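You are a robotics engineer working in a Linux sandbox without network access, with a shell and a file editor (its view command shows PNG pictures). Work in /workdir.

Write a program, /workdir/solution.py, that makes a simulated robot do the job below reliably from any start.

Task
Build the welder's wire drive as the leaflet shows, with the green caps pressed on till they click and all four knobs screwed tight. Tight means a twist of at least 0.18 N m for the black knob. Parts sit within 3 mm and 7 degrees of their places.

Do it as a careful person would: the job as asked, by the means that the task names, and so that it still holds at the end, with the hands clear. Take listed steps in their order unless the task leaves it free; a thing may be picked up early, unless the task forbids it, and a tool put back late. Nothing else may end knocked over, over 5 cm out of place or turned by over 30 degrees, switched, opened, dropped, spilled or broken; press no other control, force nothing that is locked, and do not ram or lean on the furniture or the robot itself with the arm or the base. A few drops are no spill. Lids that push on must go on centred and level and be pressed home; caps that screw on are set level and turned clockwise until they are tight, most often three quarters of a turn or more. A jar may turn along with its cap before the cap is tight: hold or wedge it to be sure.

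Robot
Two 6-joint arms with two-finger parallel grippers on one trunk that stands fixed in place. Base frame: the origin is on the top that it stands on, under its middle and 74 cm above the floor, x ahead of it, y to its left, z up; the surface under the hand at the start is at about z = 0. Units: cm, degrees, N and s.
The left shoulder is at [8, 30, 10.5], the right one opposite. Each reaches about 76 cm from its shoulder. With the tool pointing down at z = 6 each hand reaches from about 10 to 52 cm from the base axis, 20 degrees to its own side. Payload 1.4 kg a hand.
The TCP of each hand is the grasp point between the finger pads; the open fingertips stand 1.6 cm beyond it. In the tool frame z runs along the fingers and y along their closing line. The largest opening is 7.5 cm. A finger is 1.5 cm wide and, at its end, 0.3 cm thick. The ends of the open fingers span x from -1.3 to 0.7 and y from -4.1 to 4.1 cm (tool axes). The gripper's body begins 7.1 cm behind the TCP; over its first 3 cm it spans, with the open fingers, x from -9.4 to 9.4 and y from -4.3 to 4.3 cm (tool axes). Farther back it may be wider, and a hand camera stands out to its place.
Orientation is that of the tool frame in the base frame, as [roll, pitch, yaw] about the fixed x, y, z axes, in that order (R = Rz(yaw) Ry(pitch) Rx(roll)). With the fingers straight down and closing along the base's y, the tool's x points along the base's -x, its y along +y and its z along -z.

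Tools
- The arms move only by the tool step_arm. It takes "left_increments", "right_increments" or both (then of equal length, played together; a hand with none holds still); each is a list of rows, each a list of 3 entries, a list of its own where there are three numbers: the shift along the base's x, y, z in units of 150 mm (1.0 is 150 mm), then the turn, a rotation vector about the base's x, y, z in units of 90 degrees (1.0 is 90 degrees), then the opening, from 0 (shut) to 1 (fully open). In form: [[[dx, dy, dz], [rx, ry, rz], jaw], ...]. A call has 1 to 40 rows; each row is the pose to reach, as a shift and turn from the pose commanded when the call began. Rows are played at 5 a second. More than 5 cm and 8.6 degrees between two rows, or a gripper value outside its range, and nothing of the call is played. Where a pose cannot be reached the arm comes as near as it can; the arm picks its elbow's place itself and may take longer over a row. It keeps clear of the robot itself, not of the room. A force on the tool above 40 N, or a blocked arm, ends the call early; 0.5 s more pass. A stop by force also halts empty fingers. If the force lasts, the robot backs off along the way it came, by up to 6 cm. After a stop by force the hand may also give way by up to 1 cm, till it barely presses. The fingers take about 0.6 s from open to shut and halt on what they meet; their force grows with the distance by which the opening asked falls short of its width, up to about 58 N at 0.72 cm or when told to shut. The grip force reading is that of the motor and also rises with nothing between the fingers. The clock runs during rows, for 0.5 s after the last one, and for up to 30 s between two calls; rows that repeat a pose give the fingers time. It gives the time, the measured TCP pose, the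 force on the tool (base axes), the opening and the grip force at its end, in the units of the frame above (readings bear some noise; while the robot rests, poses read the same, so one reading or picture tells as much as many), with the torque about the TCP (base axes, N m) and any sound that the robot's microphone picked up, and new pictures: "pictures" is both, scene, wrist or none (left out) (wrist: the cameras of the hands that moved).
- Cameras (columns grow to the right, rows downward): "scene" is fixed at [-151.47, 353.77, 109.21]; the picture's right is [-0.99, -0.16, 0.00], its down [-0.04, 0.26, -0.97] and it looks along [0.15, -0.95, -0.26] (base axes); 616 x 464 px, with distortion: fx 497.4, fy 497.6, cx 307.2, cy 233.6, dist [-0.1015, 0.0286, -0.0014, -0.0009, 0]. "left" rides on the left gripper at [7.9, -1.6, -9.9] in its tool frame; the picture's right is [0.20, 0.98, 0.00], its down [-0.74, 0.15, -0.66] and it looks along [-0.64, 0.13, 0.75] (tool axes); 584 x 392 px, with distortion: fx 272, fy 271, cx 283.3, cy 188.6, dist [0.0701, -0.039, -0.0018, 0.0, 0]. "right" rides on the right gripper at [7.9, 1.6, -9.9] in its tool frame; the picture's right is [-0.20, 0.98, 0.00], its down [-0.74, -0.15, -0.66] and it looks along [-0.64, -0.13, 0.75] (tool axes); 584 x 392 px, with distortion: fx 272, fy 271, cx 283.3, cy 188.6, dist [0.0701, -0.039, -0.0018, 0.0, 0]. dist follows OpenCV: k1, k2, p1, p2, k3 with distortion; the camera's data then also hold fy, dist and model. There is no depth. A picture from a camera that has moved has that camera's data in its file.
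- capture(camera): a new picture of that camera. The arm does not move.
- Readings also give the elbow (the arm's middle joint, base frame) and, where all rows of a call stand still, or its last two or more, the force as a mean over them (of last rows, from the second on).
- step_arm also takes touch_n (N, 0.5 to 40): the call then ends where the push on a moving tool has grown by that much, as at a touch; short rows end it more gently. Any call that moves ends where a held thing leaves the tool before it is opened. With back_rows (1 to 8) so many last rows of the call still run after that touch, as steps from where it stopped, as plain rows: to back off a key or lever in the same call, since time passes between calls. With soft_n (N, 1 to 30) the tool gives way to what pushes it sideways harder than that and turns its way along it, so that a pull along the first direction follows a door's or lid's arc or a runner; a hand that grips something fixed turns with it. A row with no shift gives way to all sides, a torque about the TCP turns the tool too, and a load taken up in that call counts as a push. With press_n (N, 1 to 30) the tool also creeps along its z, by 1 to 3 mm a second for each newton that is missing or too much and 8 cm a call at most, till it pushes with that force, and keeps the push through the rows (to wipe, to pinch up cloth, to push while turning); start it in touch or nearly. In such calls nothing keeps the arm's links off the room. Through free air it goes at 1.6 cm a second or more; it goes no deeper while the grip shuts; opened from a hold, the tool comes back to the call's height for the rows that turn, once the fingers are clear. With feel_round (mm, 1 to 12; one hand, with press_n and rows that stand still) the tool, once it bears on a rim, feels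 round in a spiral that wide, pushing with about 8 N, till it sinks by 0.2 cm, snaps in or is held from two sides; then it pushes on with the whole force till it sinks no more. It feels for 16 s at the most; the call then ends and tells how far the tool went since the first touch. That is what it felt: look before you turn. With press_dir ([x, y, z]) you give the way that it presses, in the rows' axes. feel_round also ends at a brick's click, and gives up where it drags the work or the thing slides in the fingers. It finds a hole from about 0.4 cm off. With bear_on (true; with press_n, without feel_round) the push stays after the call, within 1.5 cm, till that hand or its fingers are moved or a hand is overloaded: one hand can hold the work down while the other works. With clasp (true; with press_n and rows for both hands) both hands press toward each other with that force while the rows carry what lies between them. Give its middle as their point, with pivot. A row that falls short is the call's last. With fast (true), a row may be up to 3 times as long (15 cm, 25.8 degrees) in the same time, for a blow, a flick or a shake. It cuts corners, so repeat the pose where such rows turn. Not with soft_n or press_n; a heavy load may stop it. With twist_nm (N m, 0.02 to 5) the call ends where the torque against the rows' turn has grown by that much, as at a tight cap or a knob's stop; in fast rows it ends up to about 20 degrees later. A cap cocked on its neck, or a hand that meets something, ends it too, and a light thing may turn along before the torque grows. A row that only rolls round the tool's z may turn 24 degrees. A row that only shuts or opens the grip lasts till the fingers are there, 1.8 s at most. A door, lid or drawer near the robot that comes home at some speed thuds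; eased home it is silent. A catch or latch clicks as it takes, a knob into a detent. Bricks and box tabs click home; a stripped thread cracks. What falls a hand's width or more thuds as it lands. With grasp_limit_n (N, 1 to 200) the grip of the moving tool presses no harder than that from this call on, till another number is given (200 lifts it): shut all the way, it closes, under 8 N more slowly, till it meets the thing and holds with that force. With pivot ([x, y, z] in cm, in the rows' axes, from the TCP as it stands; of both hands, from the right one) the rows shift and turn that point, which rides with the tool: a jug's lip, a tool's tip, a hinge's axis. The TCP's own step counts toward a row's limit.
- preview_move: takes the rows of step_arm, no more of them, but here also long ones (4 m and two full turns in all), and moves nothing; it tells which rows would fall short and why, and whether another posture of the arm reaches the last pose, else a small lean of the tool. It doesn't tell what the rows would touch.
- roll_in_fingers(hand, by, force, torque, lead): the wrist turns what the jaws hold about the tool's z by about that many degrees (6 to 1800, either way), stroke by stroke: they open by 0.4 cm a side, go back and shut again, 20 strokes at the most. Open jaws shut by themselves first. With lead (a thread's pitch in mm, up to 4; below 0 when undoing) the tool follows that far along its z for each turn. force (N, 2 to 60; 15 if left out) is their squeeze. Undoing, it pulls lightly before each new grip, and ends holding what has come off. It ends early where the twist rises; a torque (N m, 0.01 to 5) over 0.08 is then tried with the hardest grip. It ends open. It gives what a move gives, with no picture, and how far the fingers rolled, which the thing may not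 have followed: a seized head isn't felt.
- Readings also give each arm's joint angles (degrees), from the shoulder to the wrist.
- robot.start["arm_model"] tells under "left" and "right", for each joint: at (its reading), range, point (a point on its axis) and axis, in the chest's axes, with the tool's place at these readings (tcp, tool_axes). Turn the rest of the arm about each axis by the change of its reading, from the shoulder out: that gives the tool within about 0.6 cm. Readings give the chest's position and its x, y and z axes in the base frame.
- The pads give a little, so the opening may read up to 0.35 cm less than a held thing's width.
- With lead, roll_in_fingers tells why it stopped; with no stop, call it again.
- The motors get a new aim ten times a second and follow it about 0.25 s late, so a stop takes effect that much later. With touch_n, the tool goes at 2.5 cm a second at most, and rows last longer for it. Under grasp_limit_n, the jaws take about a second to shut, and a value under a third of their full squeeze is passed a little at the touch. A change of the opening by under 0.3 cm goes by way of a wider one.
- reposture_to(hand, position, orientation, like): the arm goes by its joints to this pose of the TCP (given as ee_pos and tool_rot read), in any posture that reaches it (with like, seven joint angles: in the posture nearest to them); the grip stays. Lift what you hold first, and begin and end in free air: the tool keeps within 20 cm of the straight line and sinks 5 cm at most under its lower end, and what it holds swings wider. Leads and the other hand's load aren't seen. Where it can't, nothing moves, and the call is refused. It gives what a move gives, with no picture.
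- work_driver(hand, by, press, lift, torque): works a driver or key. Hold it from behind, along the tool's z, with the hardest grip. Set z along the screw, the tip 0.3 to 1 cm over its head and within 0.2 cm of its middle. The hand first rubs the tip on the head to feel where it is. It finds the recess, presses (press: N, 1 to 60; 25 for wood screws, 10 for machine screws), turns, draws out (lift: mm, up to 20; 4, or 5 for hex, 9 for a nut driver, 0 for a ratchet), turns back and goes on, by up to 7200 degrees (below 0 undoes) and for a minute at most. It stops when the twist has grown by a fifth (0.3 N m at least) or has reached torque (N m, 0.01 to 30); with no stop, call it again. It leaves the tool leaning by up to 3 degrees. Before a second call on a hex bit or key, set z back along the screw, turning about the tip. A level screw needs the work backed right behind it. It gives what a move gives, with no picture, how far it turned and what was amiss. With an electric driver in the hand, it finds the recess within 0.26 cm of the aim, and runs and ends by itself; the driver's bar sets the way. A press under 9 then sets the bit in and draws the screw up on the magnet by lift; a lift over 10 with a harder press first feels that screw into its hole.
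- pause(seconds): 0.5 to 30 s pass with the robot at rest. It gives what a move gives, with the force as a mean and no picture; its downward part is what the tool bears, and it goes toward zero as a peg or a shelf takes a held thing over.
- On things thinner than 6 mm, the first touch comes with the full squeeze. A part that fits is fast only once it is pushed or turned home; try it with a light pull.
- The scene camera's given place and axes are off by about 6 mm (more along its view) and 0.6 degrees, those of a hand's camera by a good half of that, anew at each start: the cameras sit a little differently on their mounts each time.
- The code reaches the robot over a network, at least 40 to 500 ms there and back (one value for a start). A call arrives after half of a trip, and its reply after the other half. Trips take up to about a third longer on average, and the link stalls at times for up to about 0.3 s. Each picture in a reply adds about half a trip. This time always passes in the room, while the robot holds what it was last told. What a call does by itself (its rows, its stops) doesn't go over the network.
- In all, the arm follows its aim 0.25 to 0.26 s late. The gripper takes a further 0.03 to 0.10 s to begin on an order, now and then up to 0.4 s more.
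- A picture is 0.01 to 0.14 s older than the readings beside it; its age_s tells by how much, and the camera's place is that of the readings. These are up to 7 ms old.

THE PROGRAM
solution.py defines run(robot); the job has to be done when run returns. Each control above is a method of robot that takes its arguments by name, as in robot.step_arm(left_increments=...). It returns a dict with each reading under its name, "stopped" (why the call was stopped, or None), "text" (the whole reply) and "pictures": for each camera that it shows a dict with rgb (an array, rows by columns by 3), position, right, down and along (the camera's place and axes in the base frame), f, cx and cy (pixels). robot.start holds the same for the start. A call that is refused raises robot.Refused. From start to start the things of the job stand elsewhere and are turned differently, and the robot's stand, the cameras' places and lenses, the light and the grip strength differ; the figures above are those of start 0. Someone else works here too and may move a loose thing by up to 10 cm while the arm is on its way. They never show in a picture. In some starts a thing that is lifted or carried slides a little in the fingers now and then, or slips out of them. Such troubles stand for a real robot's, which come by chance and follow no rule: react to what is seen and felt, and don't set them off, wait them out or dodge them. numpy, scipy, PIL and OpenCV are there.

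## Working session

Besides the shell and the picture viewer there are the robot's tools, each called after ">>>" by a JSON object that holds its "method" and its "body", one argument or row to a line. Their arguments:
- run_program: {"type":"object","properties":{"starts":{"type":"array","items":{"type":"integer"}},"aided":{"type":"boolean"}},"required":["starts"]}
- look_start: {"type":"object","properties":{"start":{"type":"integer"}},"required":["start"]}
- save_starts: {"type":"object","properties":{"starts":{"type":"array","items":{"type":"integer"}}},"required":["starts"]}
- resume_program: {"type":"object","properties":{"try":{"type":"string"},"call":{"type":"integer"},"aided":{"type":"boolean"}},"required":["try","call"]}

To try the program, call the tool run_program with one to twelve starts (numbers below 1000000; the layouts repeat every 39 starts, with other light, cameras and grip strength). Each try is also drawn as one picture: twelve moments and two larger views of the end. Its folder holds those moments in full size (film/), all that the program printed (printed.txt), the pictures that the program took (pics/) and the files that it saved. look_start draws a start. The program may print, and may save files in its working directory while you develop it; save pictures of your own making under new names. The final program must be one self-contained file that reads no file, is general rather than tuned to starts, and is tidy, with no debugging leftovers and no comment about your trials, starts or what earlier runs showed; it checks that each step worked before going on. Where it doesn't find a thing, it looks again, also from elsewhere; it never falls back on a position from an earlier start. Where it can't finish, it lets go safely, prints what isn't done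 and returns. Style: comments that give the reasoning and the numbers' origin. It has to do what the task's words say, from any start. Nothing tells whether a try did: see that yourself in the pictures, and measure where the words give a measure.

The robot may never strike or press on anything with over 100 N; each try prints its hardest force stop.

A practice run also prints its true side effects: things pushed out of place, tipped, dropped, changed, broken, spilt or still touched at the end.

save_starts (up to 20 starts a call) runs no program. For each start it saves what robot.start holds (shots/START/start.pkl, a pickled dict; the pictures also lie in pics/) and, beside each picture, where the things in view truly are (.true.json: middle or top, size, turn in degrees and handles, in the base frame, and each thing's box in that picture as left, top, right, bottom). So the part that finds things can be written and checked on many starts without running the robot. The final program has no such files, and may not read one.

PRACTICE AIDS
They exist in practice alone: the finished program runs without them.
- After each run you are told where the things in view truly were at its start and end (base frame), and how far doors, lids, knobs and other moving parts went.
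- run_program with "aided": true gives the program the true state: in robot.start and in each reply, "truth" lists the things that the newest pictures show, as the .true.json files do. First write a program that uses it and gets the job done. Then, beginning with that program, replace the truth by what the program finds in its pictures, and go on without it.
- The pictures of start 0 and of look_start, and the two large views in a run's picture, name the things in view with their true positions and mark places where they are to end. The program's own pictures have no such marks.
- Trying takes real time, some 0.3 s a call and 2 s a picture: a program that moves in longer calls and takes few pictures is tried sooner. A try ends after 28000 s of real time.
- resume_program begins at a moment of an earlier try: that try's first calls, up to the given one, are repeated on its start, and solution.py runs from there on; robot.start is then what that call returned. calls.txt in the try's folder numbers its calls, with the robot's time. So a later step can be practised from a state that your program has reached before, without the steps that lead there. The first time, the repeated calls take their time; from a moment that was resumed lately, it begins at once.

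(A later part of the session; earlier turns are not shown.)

View /workdir/pics/m.png

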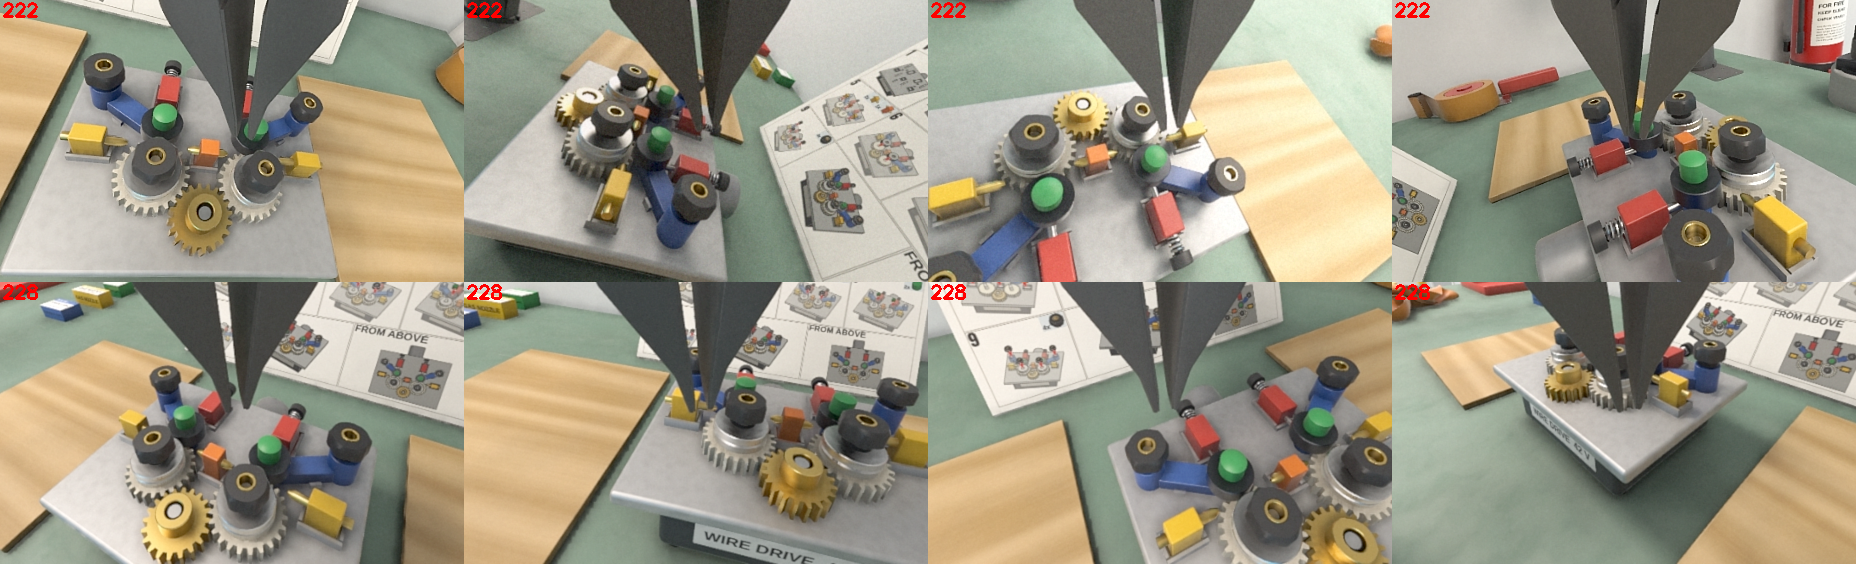

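View /workdir/runs/049_start222/film.png

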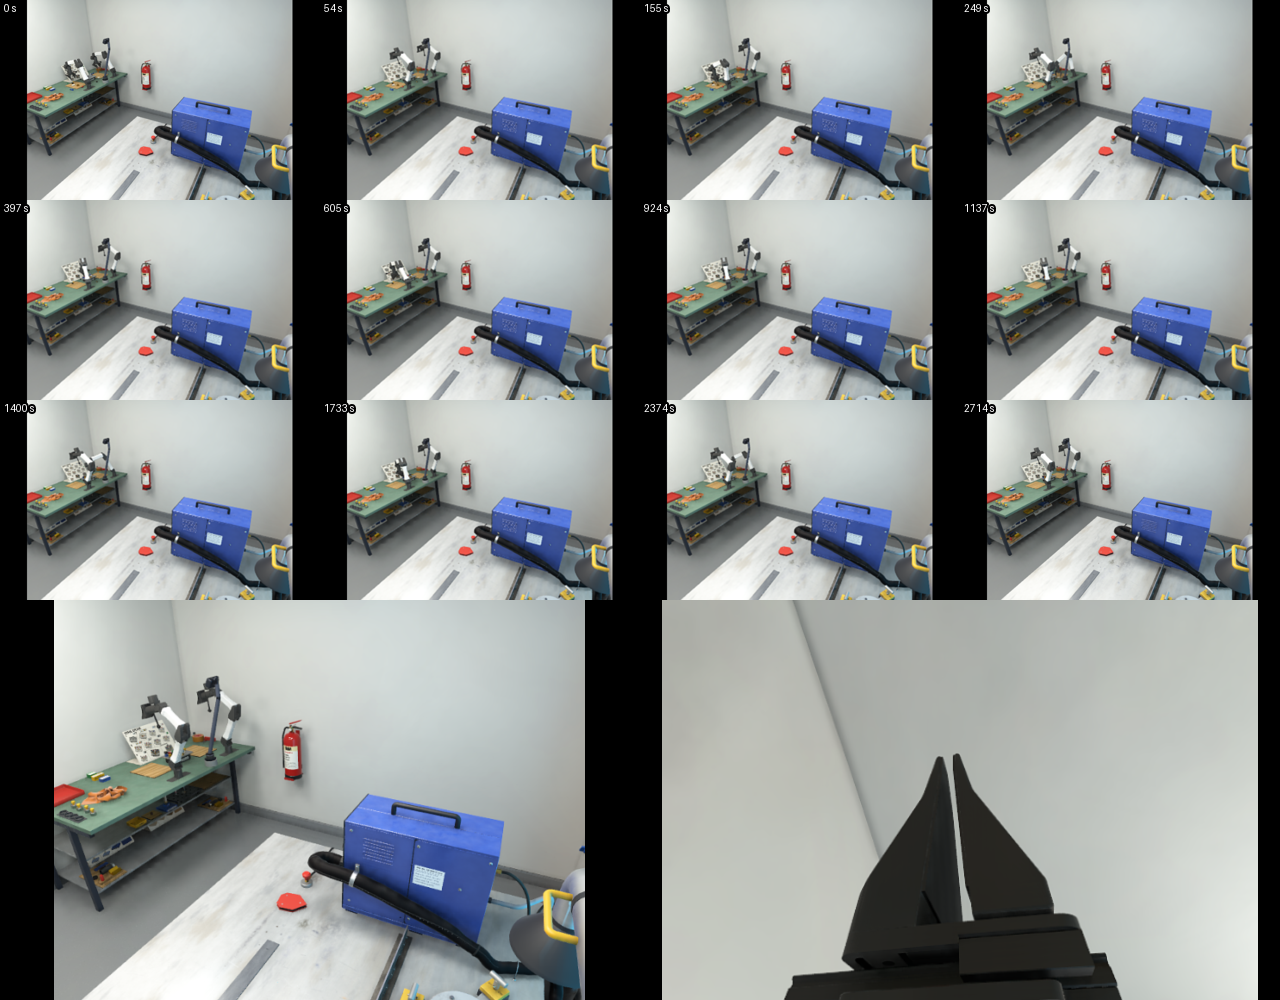

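```bash
cd /workdir && grep -n "def screw" -A75 src/l_fitter.py | head -170; awk '{print $1,$2,$4}' runs/049_start222/calls.txt | tail -330 | awk '{ if ($3==p) {n++} else { if (p!="") printf "%s@%s(%ss)x%d ", p, s, t, n; p=$3; s=$1; t=$2; n=1 } } END {print p, s, n}'; ls runs/049_start222/pics/*.png | sed 's/.*\///' | sort -n | tail -50 | tr '\n' ' '
```

```text
preview_move@1006(1892.2s)x3 step_arm@1009(1902.9s)x1 capture@1010(1903.2s)x1 preview_move@1011(1904.8s)x1 step_arm@1012(1912.5s)x1 capture@1013(1912.9s)x1 step_arm@1014(1918.4s)x1 capture@1015(1918.8s)x1 step_arm@1016(1922.1s)x1 capture@1017(1922.5s)x1 preview_move@1018(1924.2s)x2 step_arm@1020(1925.9s)x1 preview_move@1021(1926.2s)x6 step_arm@1027(1931.7s)x1 preview_move@1028(1932.1s)x5 step_arm@1033(1935.9s)x1 capture@1034(1936.3s)x1 step_arm@1035(1939.0s)x1 capture@1036(1939.4s)x1 step_arm@1037(1941.9s)x6 capture@1043(1950.2s)x1 step_arm@1044(1957.2s)x1 capture@1045(1957.6s)x1 step_arm@1046(1959.3s)x9 capture@1055(1970.1s)x1 step_arm@1056(1971.5s)x4 capture@1060(1976.9s)x1 step_arm@1061(1986.0s)x1 capture@1062(1986.4s)x1 step_arm@1063(1988.0s)x98 capture@1161(2326.2s)x1 step_arm@1162(2330.5s)x2 capture@1164(2334.8s)x1 step_arm@1165(2339.4s)x1 capture@1166(2339.7s)x1 step_arm@1167(2343.5s)x1 capture@1168(2343.9s)x1 preview_move@1169(2355.0s)x9 step_arm@1178(2359.4s)x1 preview_move@1179(2359.7s)x13 step_arm@1192(2374.3s)x2 capture@1194(2376.0s)x1 step_arm@1195(2377.9s)x9 capture@1204(2390.4s)x1 step_arm@1205(2395.5s)x1 capture@1206(2395.9s)x1 step_arm@1207(2397.6s)x7 capture@1214(2410.2s)x1 step_arm@1215(2412.8s)x8 capture@1223(2423.9s)x1 step_arm@1224(2429.7s)x1 capture@1225(2430.1s)x1 step_arm@1226(2431.8s)x7 capture@1233(2443.3s)x1 step_arm@1234(2446.4s)x1 capture@1235(2446.8s)x1 step_arm@1236(2449.2s)x5 capture@1241(2456.0s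)x1 step_arm@1242(2459.0s)x1 capture@1243(2459.4s)x1 step_arm@1244(2461.1s)x6 capture@1250(2468.2s)x1 step_arm@1251(2469.9s)x4 capture@1255(2474.9s)x1 step_arm@1256(2480.2s)x1 capture@1257(2480.6s)x1 step_arm@1258(2482.2s)x68 capture@1326(2682.3s)x1 step_arm@1327(2686.7s)x2 capture@1329(2691.5s)x1 step_arm@1330(2695.4s)x1 capture@1331(2695.8s)x1 step_arm@1332(2702.6s)x2 capture@1334(2708.0s)x1 step_arm 1335 1
721_left.png 728_left.png 733_left.png 735_left.png 821_right.png 828_right.png 830_right.png 839_right.png 844_right.png 846_right.png 927_left.png 933_left.png 935_left.png 942_left.png 947_left.png 949_left.png 1036_right.png 1057_right.png 1075_right.png 1078_right.png 1080_right.png 1083_right.png 1100_right.png 1102_right.png 1109_right.png 1111_right.png 1121_right.png 1126_right.png 1128_right.png 1230_left.png 1233_right.png 1235_right.png 1237_right.png 1264_right.png 1274_right.png 1276_right.png 1284_right.png 1293_right.png 1295_right.png 1303_right.png 1305_right.png 1311_right.png 1313_right.png 1320_right.png 1325_right.png 1327_right.png 1398_left.png 1401_right.png 1403_right.png 1406_left.png 
```

```bash
cd /workdir && grep -n "A knob is tight" -B75 -A12 solution.py
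```

```text
2266-        """One picture can mislead, so a doubtful part is found afresh from several sides. Out of its seat, it is loose again."""
2267-        bench, part = self.bench, seat.part
2268-        bench.built.remove(part)
2269-        found = self.find_stray(part.kind, [part.T])
2270-        leeway = 0.8 if seat.kind in FASTENED or seat.on else 0.3  # these sink as they are fastened, or swing with their arm
2271-        if found and np.less(gap(found.T, nearest(part.kind, seat.pose(bench.body), found.T)), (leeway, 6)).all():
2272-            bench.built.append(part)
2273-            return
2274-        seat.part, seat.done = None, False
2275-        if found:
2276-            bench.loose.append(found)
2277-        else:
2278-            bench.lose(part)
2279-        raise Trouble(f"the {part.kind} does not sit right")
2280-
2281-    def press_home(self, seat):
2282-        """Push on a cap with shut fingers until it clicks. The arm gives way by a cm for each 6 N, so this ends near 25 N."""
2283-        cap, clicks, options = seat.part, self.link.clicks, []
2284-        for arm, pitch in itertools.product(self.arms, range(-21, 22, 7)):
2285-            # Of leaning fingers, the lower corner goes on the cap's middle.
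2286-            corner = np.clip(pitch / 30, -0.45, 0.45)
2287-            hold = pose(rot(Y, pitch) @ DOWN, cap.shape.corners.max(0) * Z) @ pose(None, (corner, 0, -TIP))
2288-            options.append((*stance(self.bench, arm, cap, cap.T, hold, 0, 1.5, fussy=True)[:2], arm))
2289-        cost, tool, arm = min(options, key=lambda option: option[0])
2290-        if cost == np.inf:
2291-            raise Trouble("no hand can press the cap")
2292-        with self.attempt(tool):
2293-            self.travel(arm, arm.calibration.inverse(shifted(tool, 1.5 * Z)), 0.1)
2294-        tool = shifted(tool, self.sight(arm, seat)[1][:3, 3] - cap.T[:3, 3])
2295-        arm.reach(shifted(tool, 0.5 * Z))
2296-        for _ in range(5):
2297-            if self.link.clicks > clicks or not arm.shift(-Z):
2298-                break
2299-        arm.shift(-0.5 * Z)
2300-        arm.slide(shifted(tool, 1.5 * Z))
2301-        arm.follow([arm.raised(arm.aim, 2)], 3)
2302-        self.check(arm, seat)
2303-
2304-    def tighten(self, seat):
2305-        """Screw a knob down, stroke by stroke, until it stands a twist of about 0.3 N m."""
2306-        def twist():
2307-            """The hand's roll trails its command by a degree for each 0.13 N m, friction included."""
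2308-            return 0.13 * rotvec(arm.model.forward(arm.joints) @ inv(arm.model.forward(arm.aim)))[2]
2309-
2310-        def nudge(turn):
2311-            arm.slide(turned(tools[0], rot(Z, -turn), tools[0][:3, 3]))
2312-            return twist()
2313-
2314-        arm, tools = stroke(self.bench, self.arms, seat.part, KNOB_OPENING)
2315-        self.travel(arm, arm.raised(arm.calibration.inverse(tools[0]), 2.8), KNOB_OPENING)
2316-        self.sight(arm, seat)
2317-        # A command 0.5 cm too low pushes with 3 N, so that the thread bites.
2318-        back, forth = arm.calibration.inverse(tools), arm.calibration.inverse(shifted(tools, -0.5 * Z))
2319-        arm.reach(arm.calibration.forward(arm.raised(back[0], 2.3)), 0.15)
2320-        arm.follow([back[0]])
2321-        arm.reach(tools[0])
2322-        stiff, idle = 0, 0.09  # how many grips in a row have met resistance, and the twist that open fingers show
2323-        for _ in range(6 + 8 * 45 // len(tools)):  # the thread has six turns, and a turn has 45 rows
2324-            idle = np.mean([nudge(turn) for turn in (3, 5, 7)]) if stiff else idle
2325-            arm.grip(0, grasp_limit_n=1.5 * GRIP if stiff or seat.turns > 7 else GRIP)
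2326-            if abs(arm.width - 2.6) > 0.4:
2327-                break
2328-            if stiff:
2329-                greatest = 0
2330-                for turn in np.arange(10.5, 29, 3.5):  # no such step can add more than 0.2 N m
2331-                    greatest = greatest if greatest > 0.29 else max(greatest, nudge(turn) - idle)
2332-                seat.done = greatest > (0.29 if stiff < 3 else 0.22)  # a weak grip may slip before the higher mark
2333-                stiff = (stiff + 1) * (greatest > 0.15)
2334-            else:
2335-                stiff = not arm.play(forth, twist_nm=0.27) or twist() > idle + 0.09
2336-            end = np.argmin(abs(back[:, 5] - arm.joints[5]))
2337-            seat.turns += end / 45
2338-            arm.slide(arm.tool)
2339-            arm.grip(KNOB_OPENING)
2340-            if seat.done and seat.turns > 3:
2341:                print(f"A knob is tight: {greatest:.2f} N m after {seat.turns:.1f} turns.")
2342-                break
2343-            if seat.done:  # stuck this early it is cocked, so it is turned back for a new start
2344-                arm.play(back[end:])
2345-                arm.grip(0)
2346-                seat.done, seat.turns, stiff, end = False, 0, 0, -1
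2347-            arm.play(back[end::-1])
2348-        arm.grip(KNOB_OPENING)
2349-        arm.follow([arm.raised(arm.aim, 4)])
2350-        if not seat.done:
2351-            self.second_look(seat)
2352-            raise Trouble("the knob does not get tight")
2353-        seat.part.T = shifted(seat.part.T, (THREAD_END - THREAD_START) * Z)
```

```bash
cd /workdir && python - <<'E'
import cv2,numpy as np
N="1109_right 1126_right 1128_right 1230_left 1233_right 1235_right 1237_right 1264_right 1274_right 1284_right 1303_right 1325_right 1398_left 1401_right 1403_right 1406_left".split()
rows=[]
for n in N:
    im=np.ascontiguousarray((255*(cv2.imread(f'runs/049_start222/pics/{n}.png')/255.)**.7).astype('uint8')[::-1,::-1][110:,60:524]); cv2.putText(im,n,(2,16),0,.6,(0,0,255),2); rows.append(im)
cv2.imwrite('pics/m2.png',np.vstack([np.hstack(rows[i:i+4]) for i in range(0,len(rows),4)]))
E
```

```text
(no output)
```

View /workdir/pics/m2.png

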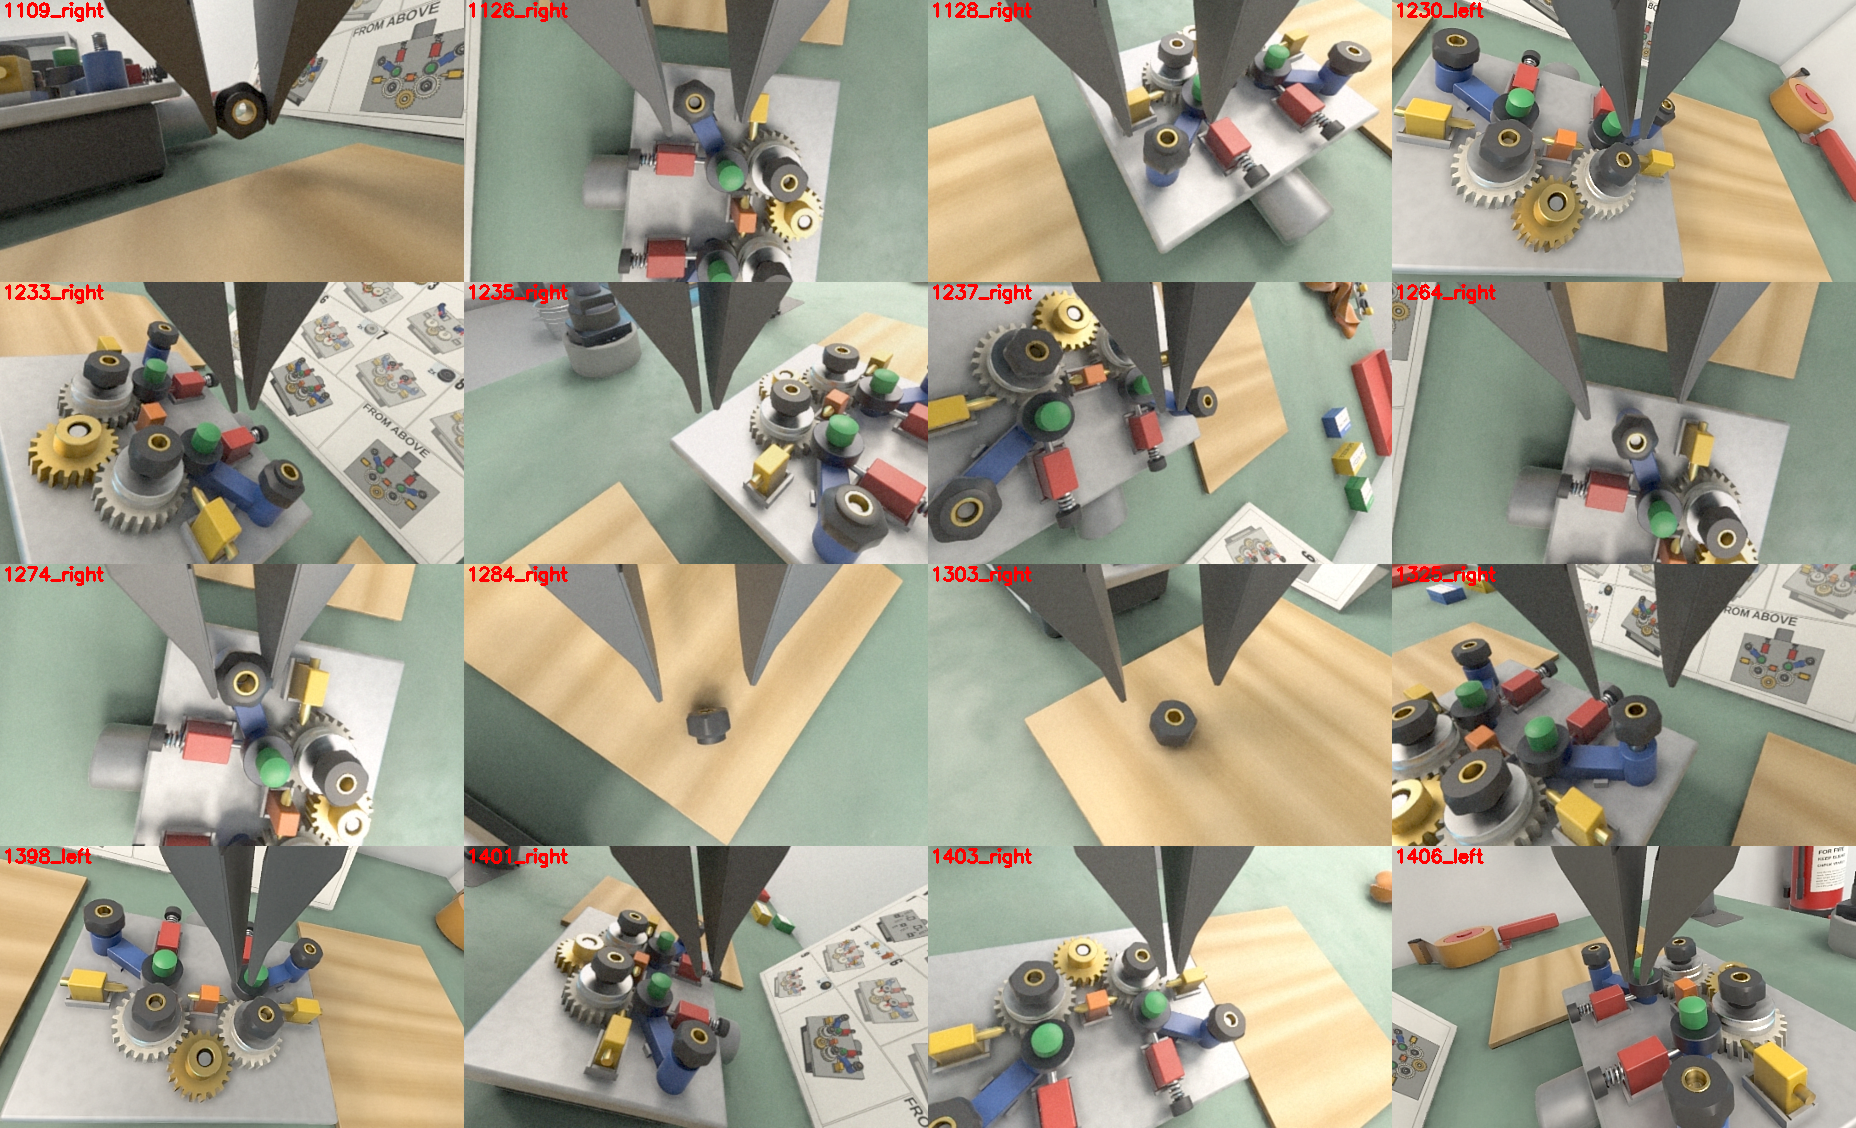

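```bash
cd /workdir && python - <<'E'
import glob,cv2,numpy as np,os
rows=[]
for s in (219,220,223,229,230,231,232,233,235,237):
    d=f'runs/049_start{s}'
    F=sorted([f for f in glob.glob(d+'/pics/*.png') if 'scene' not in f],key=lambda f:int(os.path.basename(f).split('_')[0]))[-4:-2]
    for f in F:
        im=np.ascontiguousarray((255*(cv2.imread(f)/255.)**.75).astype('uint8')[::-1,::-1][110:,60:524]); cv2.putText(im,str(s),(2,16),0,.6,(0,0,255),2); rows.append(im)
cv2.imwrite('pics/m3.png',np.vstack([np.hstack(rows[i:i+4]) for i in range(0,len(rows),4)]))
E
grep -n "turns" src/*.py | grep -v '#.*turns' ; grep -n "clicks" src/*.py
```

```text
src/c_models.py:165:    """The turns about its upright axis that leave a part as it was."""
src/d_view.py:12:    """Columns of one-sigma moves: shifts, and turns about a point that lies `arm` behind the thing."""
src/g_strays.py:78:    def poses(self, centres, turns):
src/g_strays.py:80:        poses[:, :3, :3], poses[:, :3, 3] = turns.as_matrix(), centres - turns.apply(self.centre)
src/g_strays.py:90:    def climb(self, centres, turns, counts, steps):
src/g_strays.py:94:            batches = np.array_split(self.poses(centres, turns), len(centres) // 300 + 1)
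src/g_strays.py:99:            result, best = (centres[best], turns[best]), best.repeat(heirs)
src/g_strays.py:102:            centres, turns = centres[best] + shifts, turns[best] * Rotation.from_rotvec(swings * 1.5 / self.shape.radius)
src/g_strays.py:124:        centres, turns = self.climb(centres, Rotation.random(len(centres), self.chance), (700, 30), (0.5, 0.06))
src/g_strays.py:127:        poses = self.poses(*self.climb(centres[n // 24], turns[n // 24] * quarters[n % len(quarters)], (240, 60), (0.35, 0.03)))
src/i_grasps.py:116:    turns, options = Rotation.from_euler("YXZ", leans, degrees=True).as_matrix() @ DOWN, []
src/i_grasps.py:120:                          for R in rot(Z, heading(top - arm.base)) @ turns])
src/k_seats.py:14:        self.part, self.done, self.fastenings, self.turns = None, False, 0, 0.0
src/l_fitter.py:367:            arm.grip(0, grasp_limit_n=1.5 * GRIP if stiff or seat.turns > 7 else GRIP)
src/l_fitter.py:379:            seat.turns += end / 45
src/l_fitter.py:380:            log('   stroke', f'{seat.turns:.2f} lag {twist():.2f}', arm.tool[:3, 3] - tools[end][:3, 3], arm.reading('wrist_force'), arm.reading('torque')[2])
src/l_fitter.py:383:            if seat.done and seat.turns > 3:
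src/l_fitter.py:384:                print(f"A knob is tight: {greatest:.2f} N m after {seat.turns:.1f} turns.")
src/l_fitter.py:390:                seat.done, seat.turns, stiff, end = False, 0, 0, -1
src/m_run.py:144:        """Put down what is still held and park both arms. One may be in the other's way, so each gets two turns."""
src/e_arm.py:266:        self.robot, self.reply, self.clicks = robot, robot.start, 0
src/e_arm.py:274:        self.clicks += len(re.findall("snap|click", heard)) - heard.count("pop")
src/l_fitter.py:250:        bench, part, lift, clicks = self.bench, arm.held, seat.entry + LIFT, self.link.clicks
src/l_fitter.py:262:                if self.link.clicks > clicks:  # the cap is home, and would now lift its arm along
src/l_fitter.py:321:        """Push on a cap with shut fingers until it clicks. The arm gives way by a cm for each 6 N, so this ends near 25 N."""
src/l_fitter.py:322:        cap, clicks, options = seat.part, self.link.clicks, []
src/l_fitter.py:336:            if self.link.clicks > clicks or not arm.shift(-Z):
src/m_run.py:97:            seat.done = self.link.clicks >= len(caps)
src/x_dev.py:55:    d=dict(body=b.body,floor=b.floor.__dict__,parts=[p.__dict__ for p in parts],nloose=len(b.loose),seats=[(parts.index(x.part) if x.part else None,x.done,x.T) for x in s.seats],used=[a.name for a in s.arms],by=SPY.__dict__.get('by'),mishaps=b.mishaps,n=SPY.n,clicks=s.link.clicks,
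src/x_dev.py:60:    b=s.bench; b.body=d['body']; b.floor.__dict__.update(d['floor']); parts=[Part('gear',None) for p in d['parts']]; b.mishaps=d['mishaps']; s.link.clicks=d.get('clicks',0)
```

View /workdir/pics/m3.png

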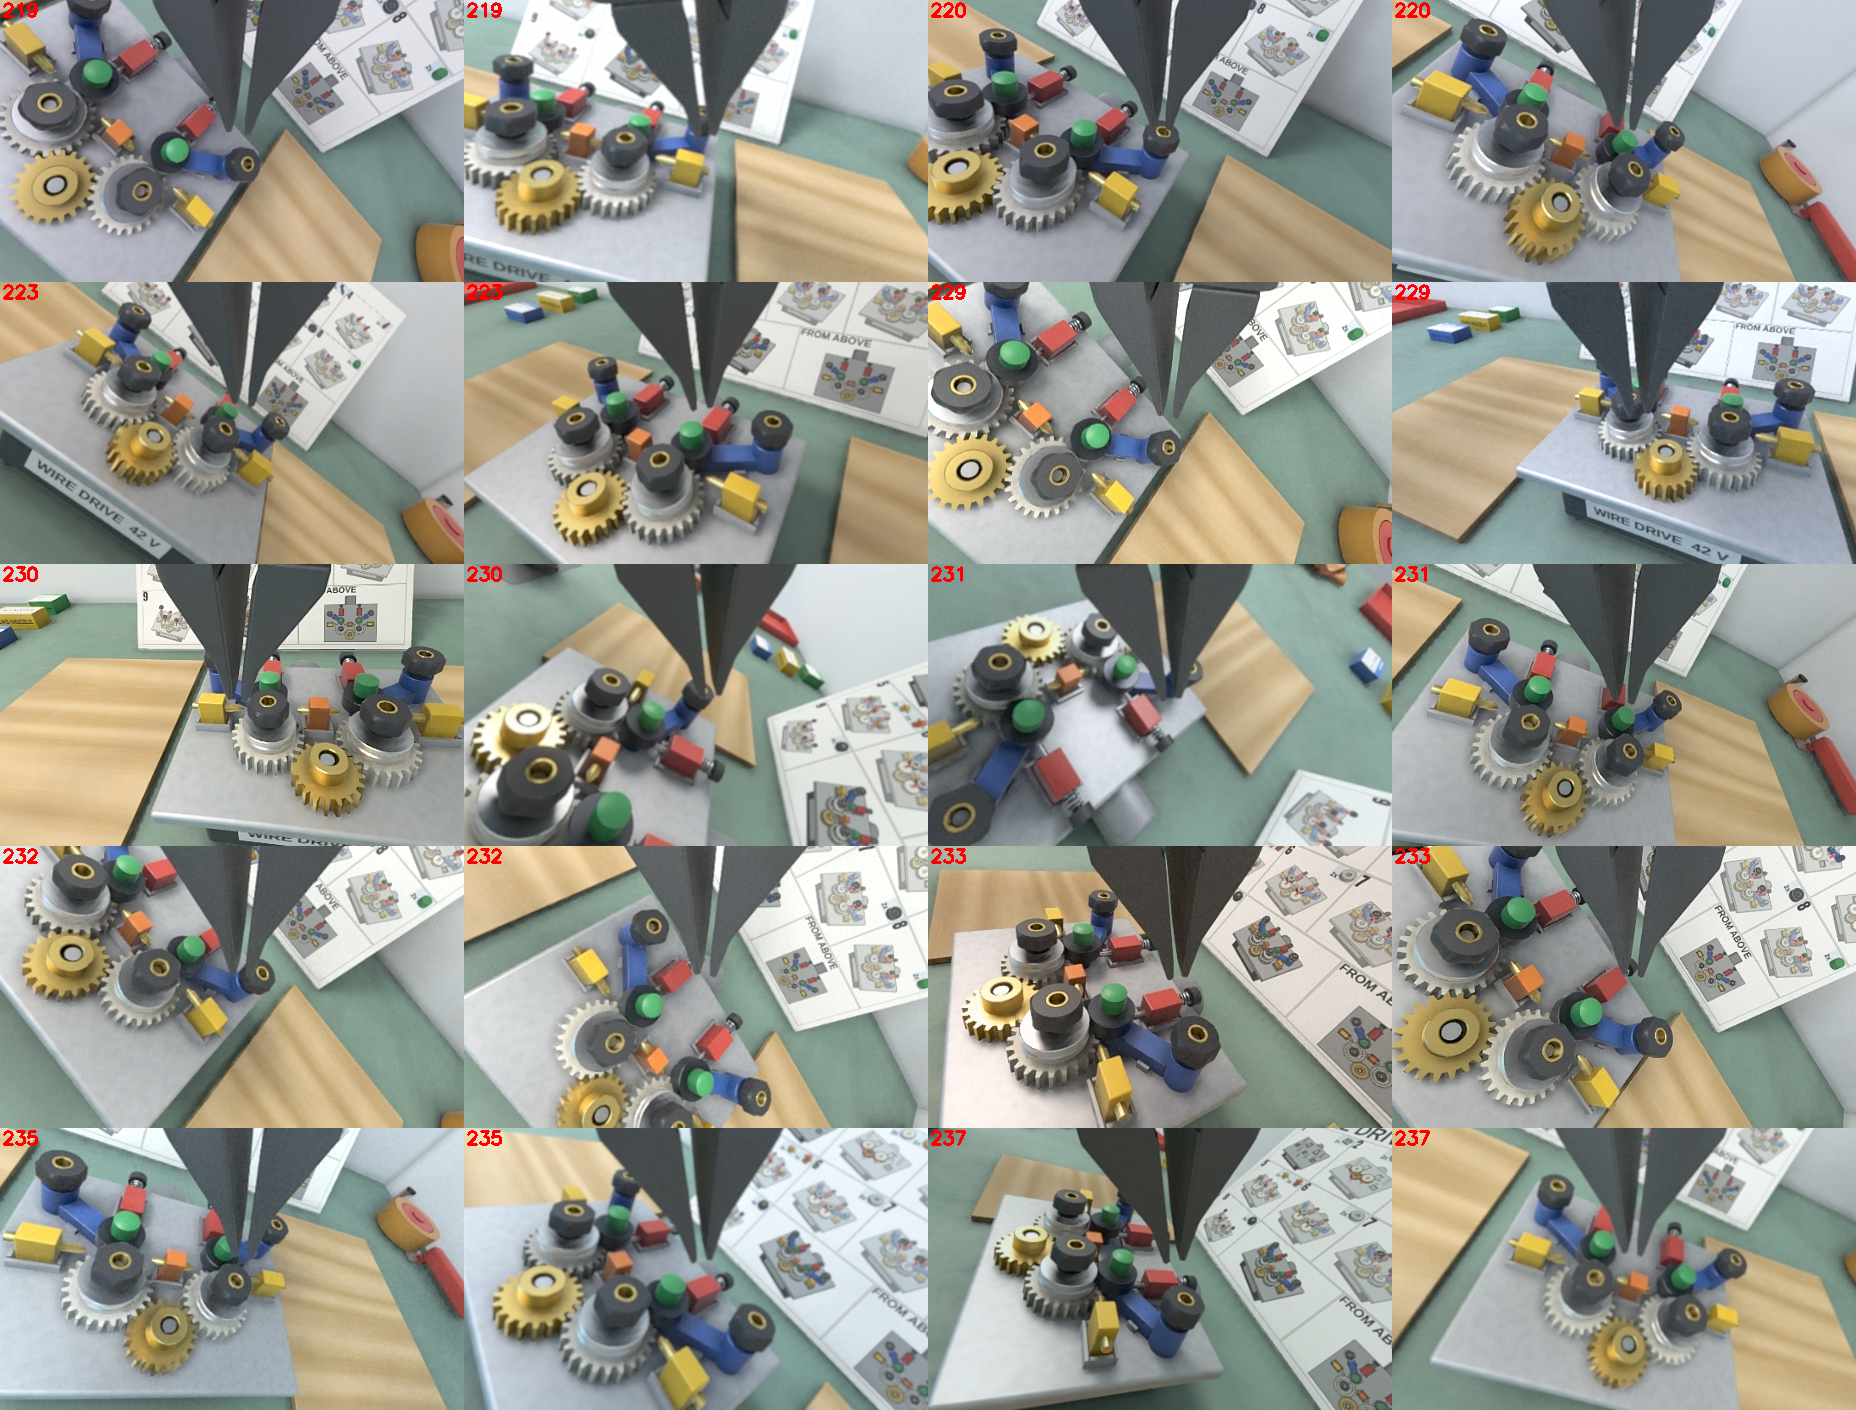

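```bash
cd /workdir && cp solution.py final_049.py && cat src/m_run.py && sed -n 1,40p src/k_seats.py && ls runs | tail -40 | tr '\n' ' '
```

```text
# ----------------------------------------------------------------------------
# The job.
# ----------------------------------------------------------------------------
SETBACKS = (Trouble, ValueError, IndexError, cv2.error)  # an odd picture can leave a fit with nothing to work on


class Job(Fitter):
    def __init__(self, robot):
        super().__init__(robot)
        self.seats, self.searches = leaflet(), 0

    def fetchable(self, kind):
        """The loose parts of a kind, searched for if none is known. One that fell onto the body has to come off first."""
        bench = self.bench
        for n in range(40):
            parts = [part for part in bench.loose if part.kind == kind]
            if parts and not (bench.strays.get(kind) and kind in self.missing()):
                return [part for part in parts if part.on_body] or parts
            log('search', kind)
            self.searches += 1
            if kind not in bench.strays or n % 6 != 2:
                self.search(kind, (18, 30) if n % 2 else (24, 40))
            elif stray := self.find_stray(kind):
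                log('STRAY', kind, f'{stray.score:.2f} tilt {angle(stray.T[:3, 2], Z):.0f}', true_error(self, stray))
                bench.loose.append(stray)
        raise Trouble(f"no {kind} can be found")

    def first_move(self, route, part, seat):
        """The same route, part and seat; or, where that is worth it, those that first put it or a neighbour in a better place."""
        loose, fetching = self.bench.loose, self.route(part, None)
        options = [(route.cost, route, part, seat), (fetching.cost + 10 * HOP, fetching, part, None)]
        for other in [other for other in loose if other is not part and norm(other.middle - part.middle) < 15]:
            loose.remove(other)
            cost = self.route(part, seat).cost + HOP
            loose.append(other)
            if cost < route.cost:
                clearing = self.route(other, None)
                options.append((cost + clearing.cost + HOP * other.failures, clearing, other, None))
        return min(options, key=lambda option: option[0])[1:]

    def advance(self, parts, seats):
        """Bring one of these parts to one of these seats, or a stop nearer to it, or clear the way to it."""
        options = [(self.route(part, seat), part, seat) for part in parts for seat in seats]
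        route, part, seat = min(options, key=lambda option: option[0].cost + HOP * option[1].failures)
        if route.cost > 6 * HOP:
            route, part, seat = self.first_move(route, part, seat)
        try:
            if route.cost == np.inf:
                self.bench.caution = max(self.bench.caution - 0.15, 0.7)
                around = part.middle + np.vstack([circle(radius, 0) for radius in (0, 4, 8)])
                self.look_at(around, np.ones(len(around)), (18, 34))
            if route.too_hard and (route.cost < np.inf or self.bench.caution < 0.8):
                self.bench.misses["rake"] += 1
                if plan := raking(self.bench, self.arms, part):
                    return self.rake(part, *plan)
            route, grasp = self.approach(part, seat, route)
            with self.attempt(grasp):
                self.pick(part, route, grasp)
        except Trouble:
            part.failures += 1
            if part.kind in ROUND:  # its holds lie 15 degrees apart, so this brings up new ones
                part.T = part.T @ pose(rot(Z, self.chance.uniform(-7, 7)))
            if part.failures % 3 == 0:  # it may never have been there; if it is, a search finds it again
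                self.bench.lose(part)
            raise
        self.bench.caution = 1.0
        if route.stop is not None:
            self.set_down(route.arm, route.drop)
        elif seat:
            self.fit_in(route.arm, seat)
        else:
            self.put_away(route.arm)

    def empty_hands(self):
        """Put down what a hand still holds. If it has slipped out, the search for it begins below the hand."""
        for arm in self.arms:
            if arm.held:
                arm.grip(0)
            if arm.held and arm.width > 0.5:
                self.put_away(arm)
            if arm.held and arm.width > 0.5:
                raise Trouble(f"the {arm.held.kind} cannot be put down")
            if arm.held:
                arm.held.T = arm.tool @ inv(arm.hold)
                log('LOST', arm.held.kind, arm.held.middle)
                print(f"The {arm.held.kind} has slipped out of the fingers.")
                self.bench.lose(arm.held)
                self.bench.flat.discard(arm.held.kind)
                arm.held = None

    def open_seats(self):
        """The open seats of the leaflet's first unfinished step. A pop does not tell which cap came off, so it opens all."""
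        caps = [seat for seat in self.seats if seat.kind == "cap" and seat.part]
        for seat in caps:
            seat.done = self.link.clicks >= len(caps)
        seats = [seat for seat in self.seats if not seat.done]
        return [seat for seat in seats if seat.kind == seats[0].kind]

    def inspect(self):
        """Look over the finished drive, as a finger may have tipped a part that only stands in a frame. Gives the open seats."""
        pictures = self.body_pictures()
        for seat in [seat for seat in self.seats if seat.kind in ("tensioner", "yellow", "orange")]:
            part = seat.part
            matches = [view.fit(part.shape, part.T, spread_of(0.08, 2.5), [other for other in blockers if other[1] is not part.T])
                       for view, blockers in pictures]
            log('inspect', part.kind, f'{joint_support(matches):.2f}')
            if joint_support(matches) < 0.46:  # it is about 0.56 for a seated part, and 0.3 for a tipped one
                with contextlib.suppress(Trouble):
                    self.second_look(seat)
        return self.open_seats()

    def work_on(self, seats):
        """Fasten a part that sits in one of these seats, or else bring one nearer."""
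        self.empty_hands()
        kind, filled = seats[0].kind, [seat for seat in seats if seat.part]
        if filled:
            seat = min(filled, key=lambda seat: (seat.fastenings, -self.bench.built.index(seat.part)))
            seat.fastenings += 1
            (self.press_home if kind == "cap" else self.tighten)(seat)
        else:
            self.advance(self.fetchable(kind), seats)

    def build(self):
        """Work through the leaflet. A part takes one to three tries if all goes well, and is given over ten."""
        if self.bench.body is None:
            self.get_bearings()
        log('SURVEY', [a.name for a in self.arms], self.missing(), len(self.bench.loose), SPY.npic)
        tries = {kind: 10 + 10 * count for kind, count in KIT.items()}
        while seats := self.open_seats() or self.inspect():
            save_state(self)
            kind = seats[0].kind
            tries[kind] -= 1
            if tries[kind] < 0 or self.searches > 150:
                raise Trouble(f"the {kind} gives too much trouble")
            try:
                self.work_on(seats)
            except SETBACKS as trouble:
                log('TROUBLE', trouble if isinstance(trouble, Trouble) else traceback.format_exc())
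                print(f"Setback: {trouble}.")

    def withdraw(self):
        """Put down what is still held and park both arms. One may be in the other's way, so each gets two turns."""
        with contextlib.suppress(*SETBACKS):
            self.empty_hands()
        for arm in self.bench.arms * 2:
            with contextlib.suppress(*SETBACKS):
                if abs(arm.joints - PARK).max() > 5:
                    self.travel(arm, PARK)


def run(robot):
    job = Job(robot)
    try:
        job.build()
    except SETBACKS as trouble:
        print(f"Giving up, since {trouble}.")
    job.withdraw()
    undone = [seat.kind for seat in job.seats if not seat.done]
    print(f"Not built in or not fastened: {', '.join(undone)}." if undone else "The wire drive is built.")


# ----------------------------------------------------------------------------
# The leaflet: each part's seat on the body, in the order of its steps.
# ----------------------------------------------------------------------------
class Seat:
    """Where a part belongs: its pose on the body, or on the part of the seat `on`.

    `entry` is how far above that pose the part first meets its post or frame.
    """

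    def __init__(self, kind, at, entry, turn=0.0, on=None):
        self.kind, self.T, self.entry, self.on = kind, pose(rot(Z, turn), at), entry, on
        self.part, self.done, self.fastenings, self.turns = None, False, 0, 0.0

    def pose(self, body):
        return (self.on.part.T if self.on else body) @ self.T


def leaflet():
    sides = [(side, np.array([1, side, 1])) for side in (1, -1)]
    # The stops leave an arm 2 degrees of play each way. Set back a little, it leaves room for its roller.
    arms = [Seat("arm", PIVOT_POST * flip, POST_TOP, (ARM_HEADING + 1) * side) for side, flip in sides]
    pin, pin_top = 5.5 * X, SHAPES["arm"].corners[:, 2].max()
    return [Seat("pinion", PINION_POST, PINION_POST_TOP),
            *(Seat("gear", DRIVE_POST * flip, POST_TOP) for _, flip in sides),
            *arms,
            *(Seat("tensioner", TENSIONER_FRAME * flip, 0.46) for _, flip in sides),
            *(Seat("yellow", OUTER_FRAME * flip, 0.72, -90 * side) for side, flip in sides),
            Seat("orange", MIDDLE_FRAME, 0.72, 90),
            *(Seat("steel", DRIVE_POST * flip + 1.2 * Z, POST_TOP - 1.2) for _, flip in sides),
            *(Seat("roller", pin + 1.2 * Z, pin_top - 1.2, on=arm) for arm in arms),
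            *(Seat("cap", pin + 2.5 * Z, pin_top - 2.5, on=arm) for arm in arms),
            *(Seat("knob", post * flip + THREAD_START * Z, POST_TOP - THREAD_START)
              for post in (DRIVE_POST, PIVOT_POST) for _, flip in sides)]
040_start165 040_start167 040_start169 040_start171 040_start177 040_start179 040_start185 040_start186 040_start188 041_start179 042_start167 043_start167 044_start167 045_start167 046_start167 047_start167 048_start199 048_start200 048_start203 048_start205 048_start207 048_start209 048_start211 048_start212 048_start213 048_start214 048_start215 048_start217 049_start219 049_start220 049_start222 049_start223 049_start228 049_start229 049_start230 049_start231 049_start232 049_start233 049_start235 049_start237 
```

```bash
cd /workdir && cat src/j_job.py
```

```text
# ----------------------------------------------------------------------------
# The robot at the bench: getting its bearings and searching.
# ----------------------------------------------------------------------------
class Scout:
    def __init__(self, robot):
        self.link = Link(robot)
        self.bench = Bench([Arm(self.link, name) for name in ("right", "left")])
        self.arms = []  # those that are calibrated
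        self.chance = np.random.default_rng(0)

    def travel(self, arm, posture, opening=None):
        """Go to a posture through free air, with the other arm out of the way."""
        for other in self.bench.arms:
            if other is not arm and abs(other.aim - PARK).max() > 5:
                other.follow(plan_way(self.bench, other, PARK, other.width))
        room = 2.5 if arm in self.arms else 4.0
        if not arm.follow(plan_way(self.bench, arm, posture, max(arm.width, opening or 0), room), opening):
            raise Trouble(f"the {arm.name} arm was stopped on its way: {self.link.reply['stopped']}")

    def locate_body(self):
        """Swing each hand over the table in front of the robot until the body shows."""
        arms = self.bench.arms
        for arm in arms:
            arm.follow([arm.aim - 20 * np.eye(6)[1], PARK], 3.5)
            arm.find_mount(arm.picture())
        for lean, swings in (15, (0, 30, 55)), (0, (42, 15, -15)), (30, (42, 15, -15)), (8, (70, 50, 25, 0, -30)):
            for arm in arms:
                for inward in swings:
                    turn = rot(Z, inward * arm.mirror)
                    T = pose(turn @ rot(Y, -lean) @ DOWN, arm.base + turn @ (20, 0, 17 + lean / 5))
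                    self.travel(arm, arm.model.inverse(T), 7.5)
                    view = arm.look()
                    match = find_body(view, arm.fingers(view))
                    if match.support > 0.38:
                        middle = view.at_height(view.project(match.T[:3, 3]), PLATE_HEIGHT)
                        self.bench.body = pose(rot(Z, heading(match.T[:3, 0])), middle)
                        self.learn(arm, view, match)
                        return arm
        raise Trouble("the drive's body is nowhere to be seen")

    def learn(self, arm, view, match):
        """The body stands still, so where it seems to be tells where the camera truly is."""
        body = self.bench.body
        view.camera = body @ inv(match.T) @ view.camera
        arm.calibration.learn(arm.joints, view.camera @ inv(arm.mount), apply(body, BODY.middle), match.information)

    def calibrate(self, arm):
        """Look at the body in postures as unlike as can be. An arm that cannot get near enough stays unused."""
        bench, sightings = self.bench, arm.calibration.sightings
        points = apply(bench.body, BODY.points[BODY.points[:, 2] > -0.2][::12]) + 0.3 * Z
        arm.opening, tried = 7.5, [PARK, arm.aim]
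        for _ in range(12):
            bench.digest()
            options = viewpoints(bench, arm, points, np.ones(len(points)), (20, 42), self.chance, 3 if len(sightings) > 2 else 5)
            if len(sightings) >= 6:
                break
            if not options:
                continue
            tried.append(max(options, key=lambda option: option[1].mean() ** 0.5 * np.mean(option[1] > 0) ** 2 * min(
                norm((option[0] - q) * [1, 1, 1, 1, 1, 0.3]) for q in tried))[0])
            try:
                self.travel(arm, tried[-1])
            except Trouble:
                continue
            view = arm.look()
            fingers = arm.fingers(view)
            match = view.fit(BODY, bench.body, spread_of(0.5, 2, bench.body[:3, 3] - view.eye), [fingers])
            if match.support < 0.42 or not sightings:
                match = find_body(view, fingers)
            if match.support > 0.38 and np.less(gap(match.T, bench.body), (15, 20)).all():
                self.learn(arm, view, match)
                if len(sightings) > 3:
                    bench.notice(arm, view)
        if len(sightings) > 3:
            self.arms.append(arm)

    def face(self, points, weights, distances, eyes=()):
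        """Bring a camera to where it sees most of these points, and not from where `eyes` did. Gives its arm, or None."""
        options = []
        for arm in self.arms:
            arm.opening = 0.5  # nearly shut fingers hide the least
            for posture, quality in viewpoints(self.bench, arm, points, weights, distances, self.chance):
                apart = min([15] + [norm(apply(arm.calibration.forward(posture), arm.mount[:3, 3]) - eye) for eye in eyes])
                options.append((apart * quality @ weights / (1 + abs(posture - arm.aim).max() / 400), arm, posture))
        for _, arm, posture in sorted(options, key=lambda option: -option[0])[:3]:
            with contextlib.suppress(Trouble):
                self.travel(arm, posture, 0.5)
                return arm

    def look_at(self, points, weights, distances):
        if arm := self.face(points, weights, distances):
            self.bench.notice(arm, arm.look())

    def search(self, kind=None, distances=(26, 42)):
        """Take a picture of where an unknown part, or one of that kind, most likely is."""
        bench, floor = self.bench, self.bench.floor
        reach = np.min([np.linalg.norm(CELLS - arm.base, axis=2) for arm in self.arms], 0)
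        beside = np.linalg.norm(CELLS - bench.body[:3, 3], axis=2)
        # A part that has so far shown badly is likely a small covered patch, in the plate's shade, or taken for a look-alike.
        odd = floor.unknown & (patches(floor.unknown)[1] * CELL ** 2 < 40)
        odd |= opened(cells_round(apply(bench.body, SURROUND)) & ~floor.bare & (floor.board < 0), 2) & bool(kind)
        for part in bench.loose:
            if kind in FAMILY[part.kind][1] and (part.distance > 22 or part.kind == kind):
                odd |= cells_round(part.middle + circle(1.5, 0))
        open_ground = floor.unknown * np.exp(-np.maximum(floor.blocked, 0) / 12) + (floor.hunch + 0.02) * (floor.blocked < 2)
        interest = (np.where(odd, 6 / (1 + floor.looked / 2) ** 3, open_ground / (1 + floor.looked) ** 3)
                    * (reach < 72) * (CELLS[..., 0] > 0) / (1 + (beside / 50) ** 12))
        interest = (interest * ~cells_round(apply(bench.body, HOUSING.solids[0])))[::3, ::3]
        wanted = interest > 0.01 * interest.max()
        self.look_at(CELLS[::3, ::3][wanted] + Z, interest[wanted], distances)

    def missing(self):
        have = [part.kind for part in self.bench.loose + self.bench.built]
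        return [kind for kind, count in KIT.items() if have.count(kind) < count]

    def get_bearings(self):
        """Find the body, calibrate the arms on it, and look over the table. A missing part is sought again when it is due."""
        first = self.locate_body()
        for arm in sorted(self.bench.arms, key=lambda arm: arm is not first):
            if norm(arm.base - self.bench.body[:3, 3]) < 62 or arm is first:  # from farther off it could not see the body well
                self.calibrate(arm)
        if not self.arms:
            raise Trouble("no hand sees the drive's body well enough")
        for _ in range(18):
            if not self.missing():
                break
            self.search()
```

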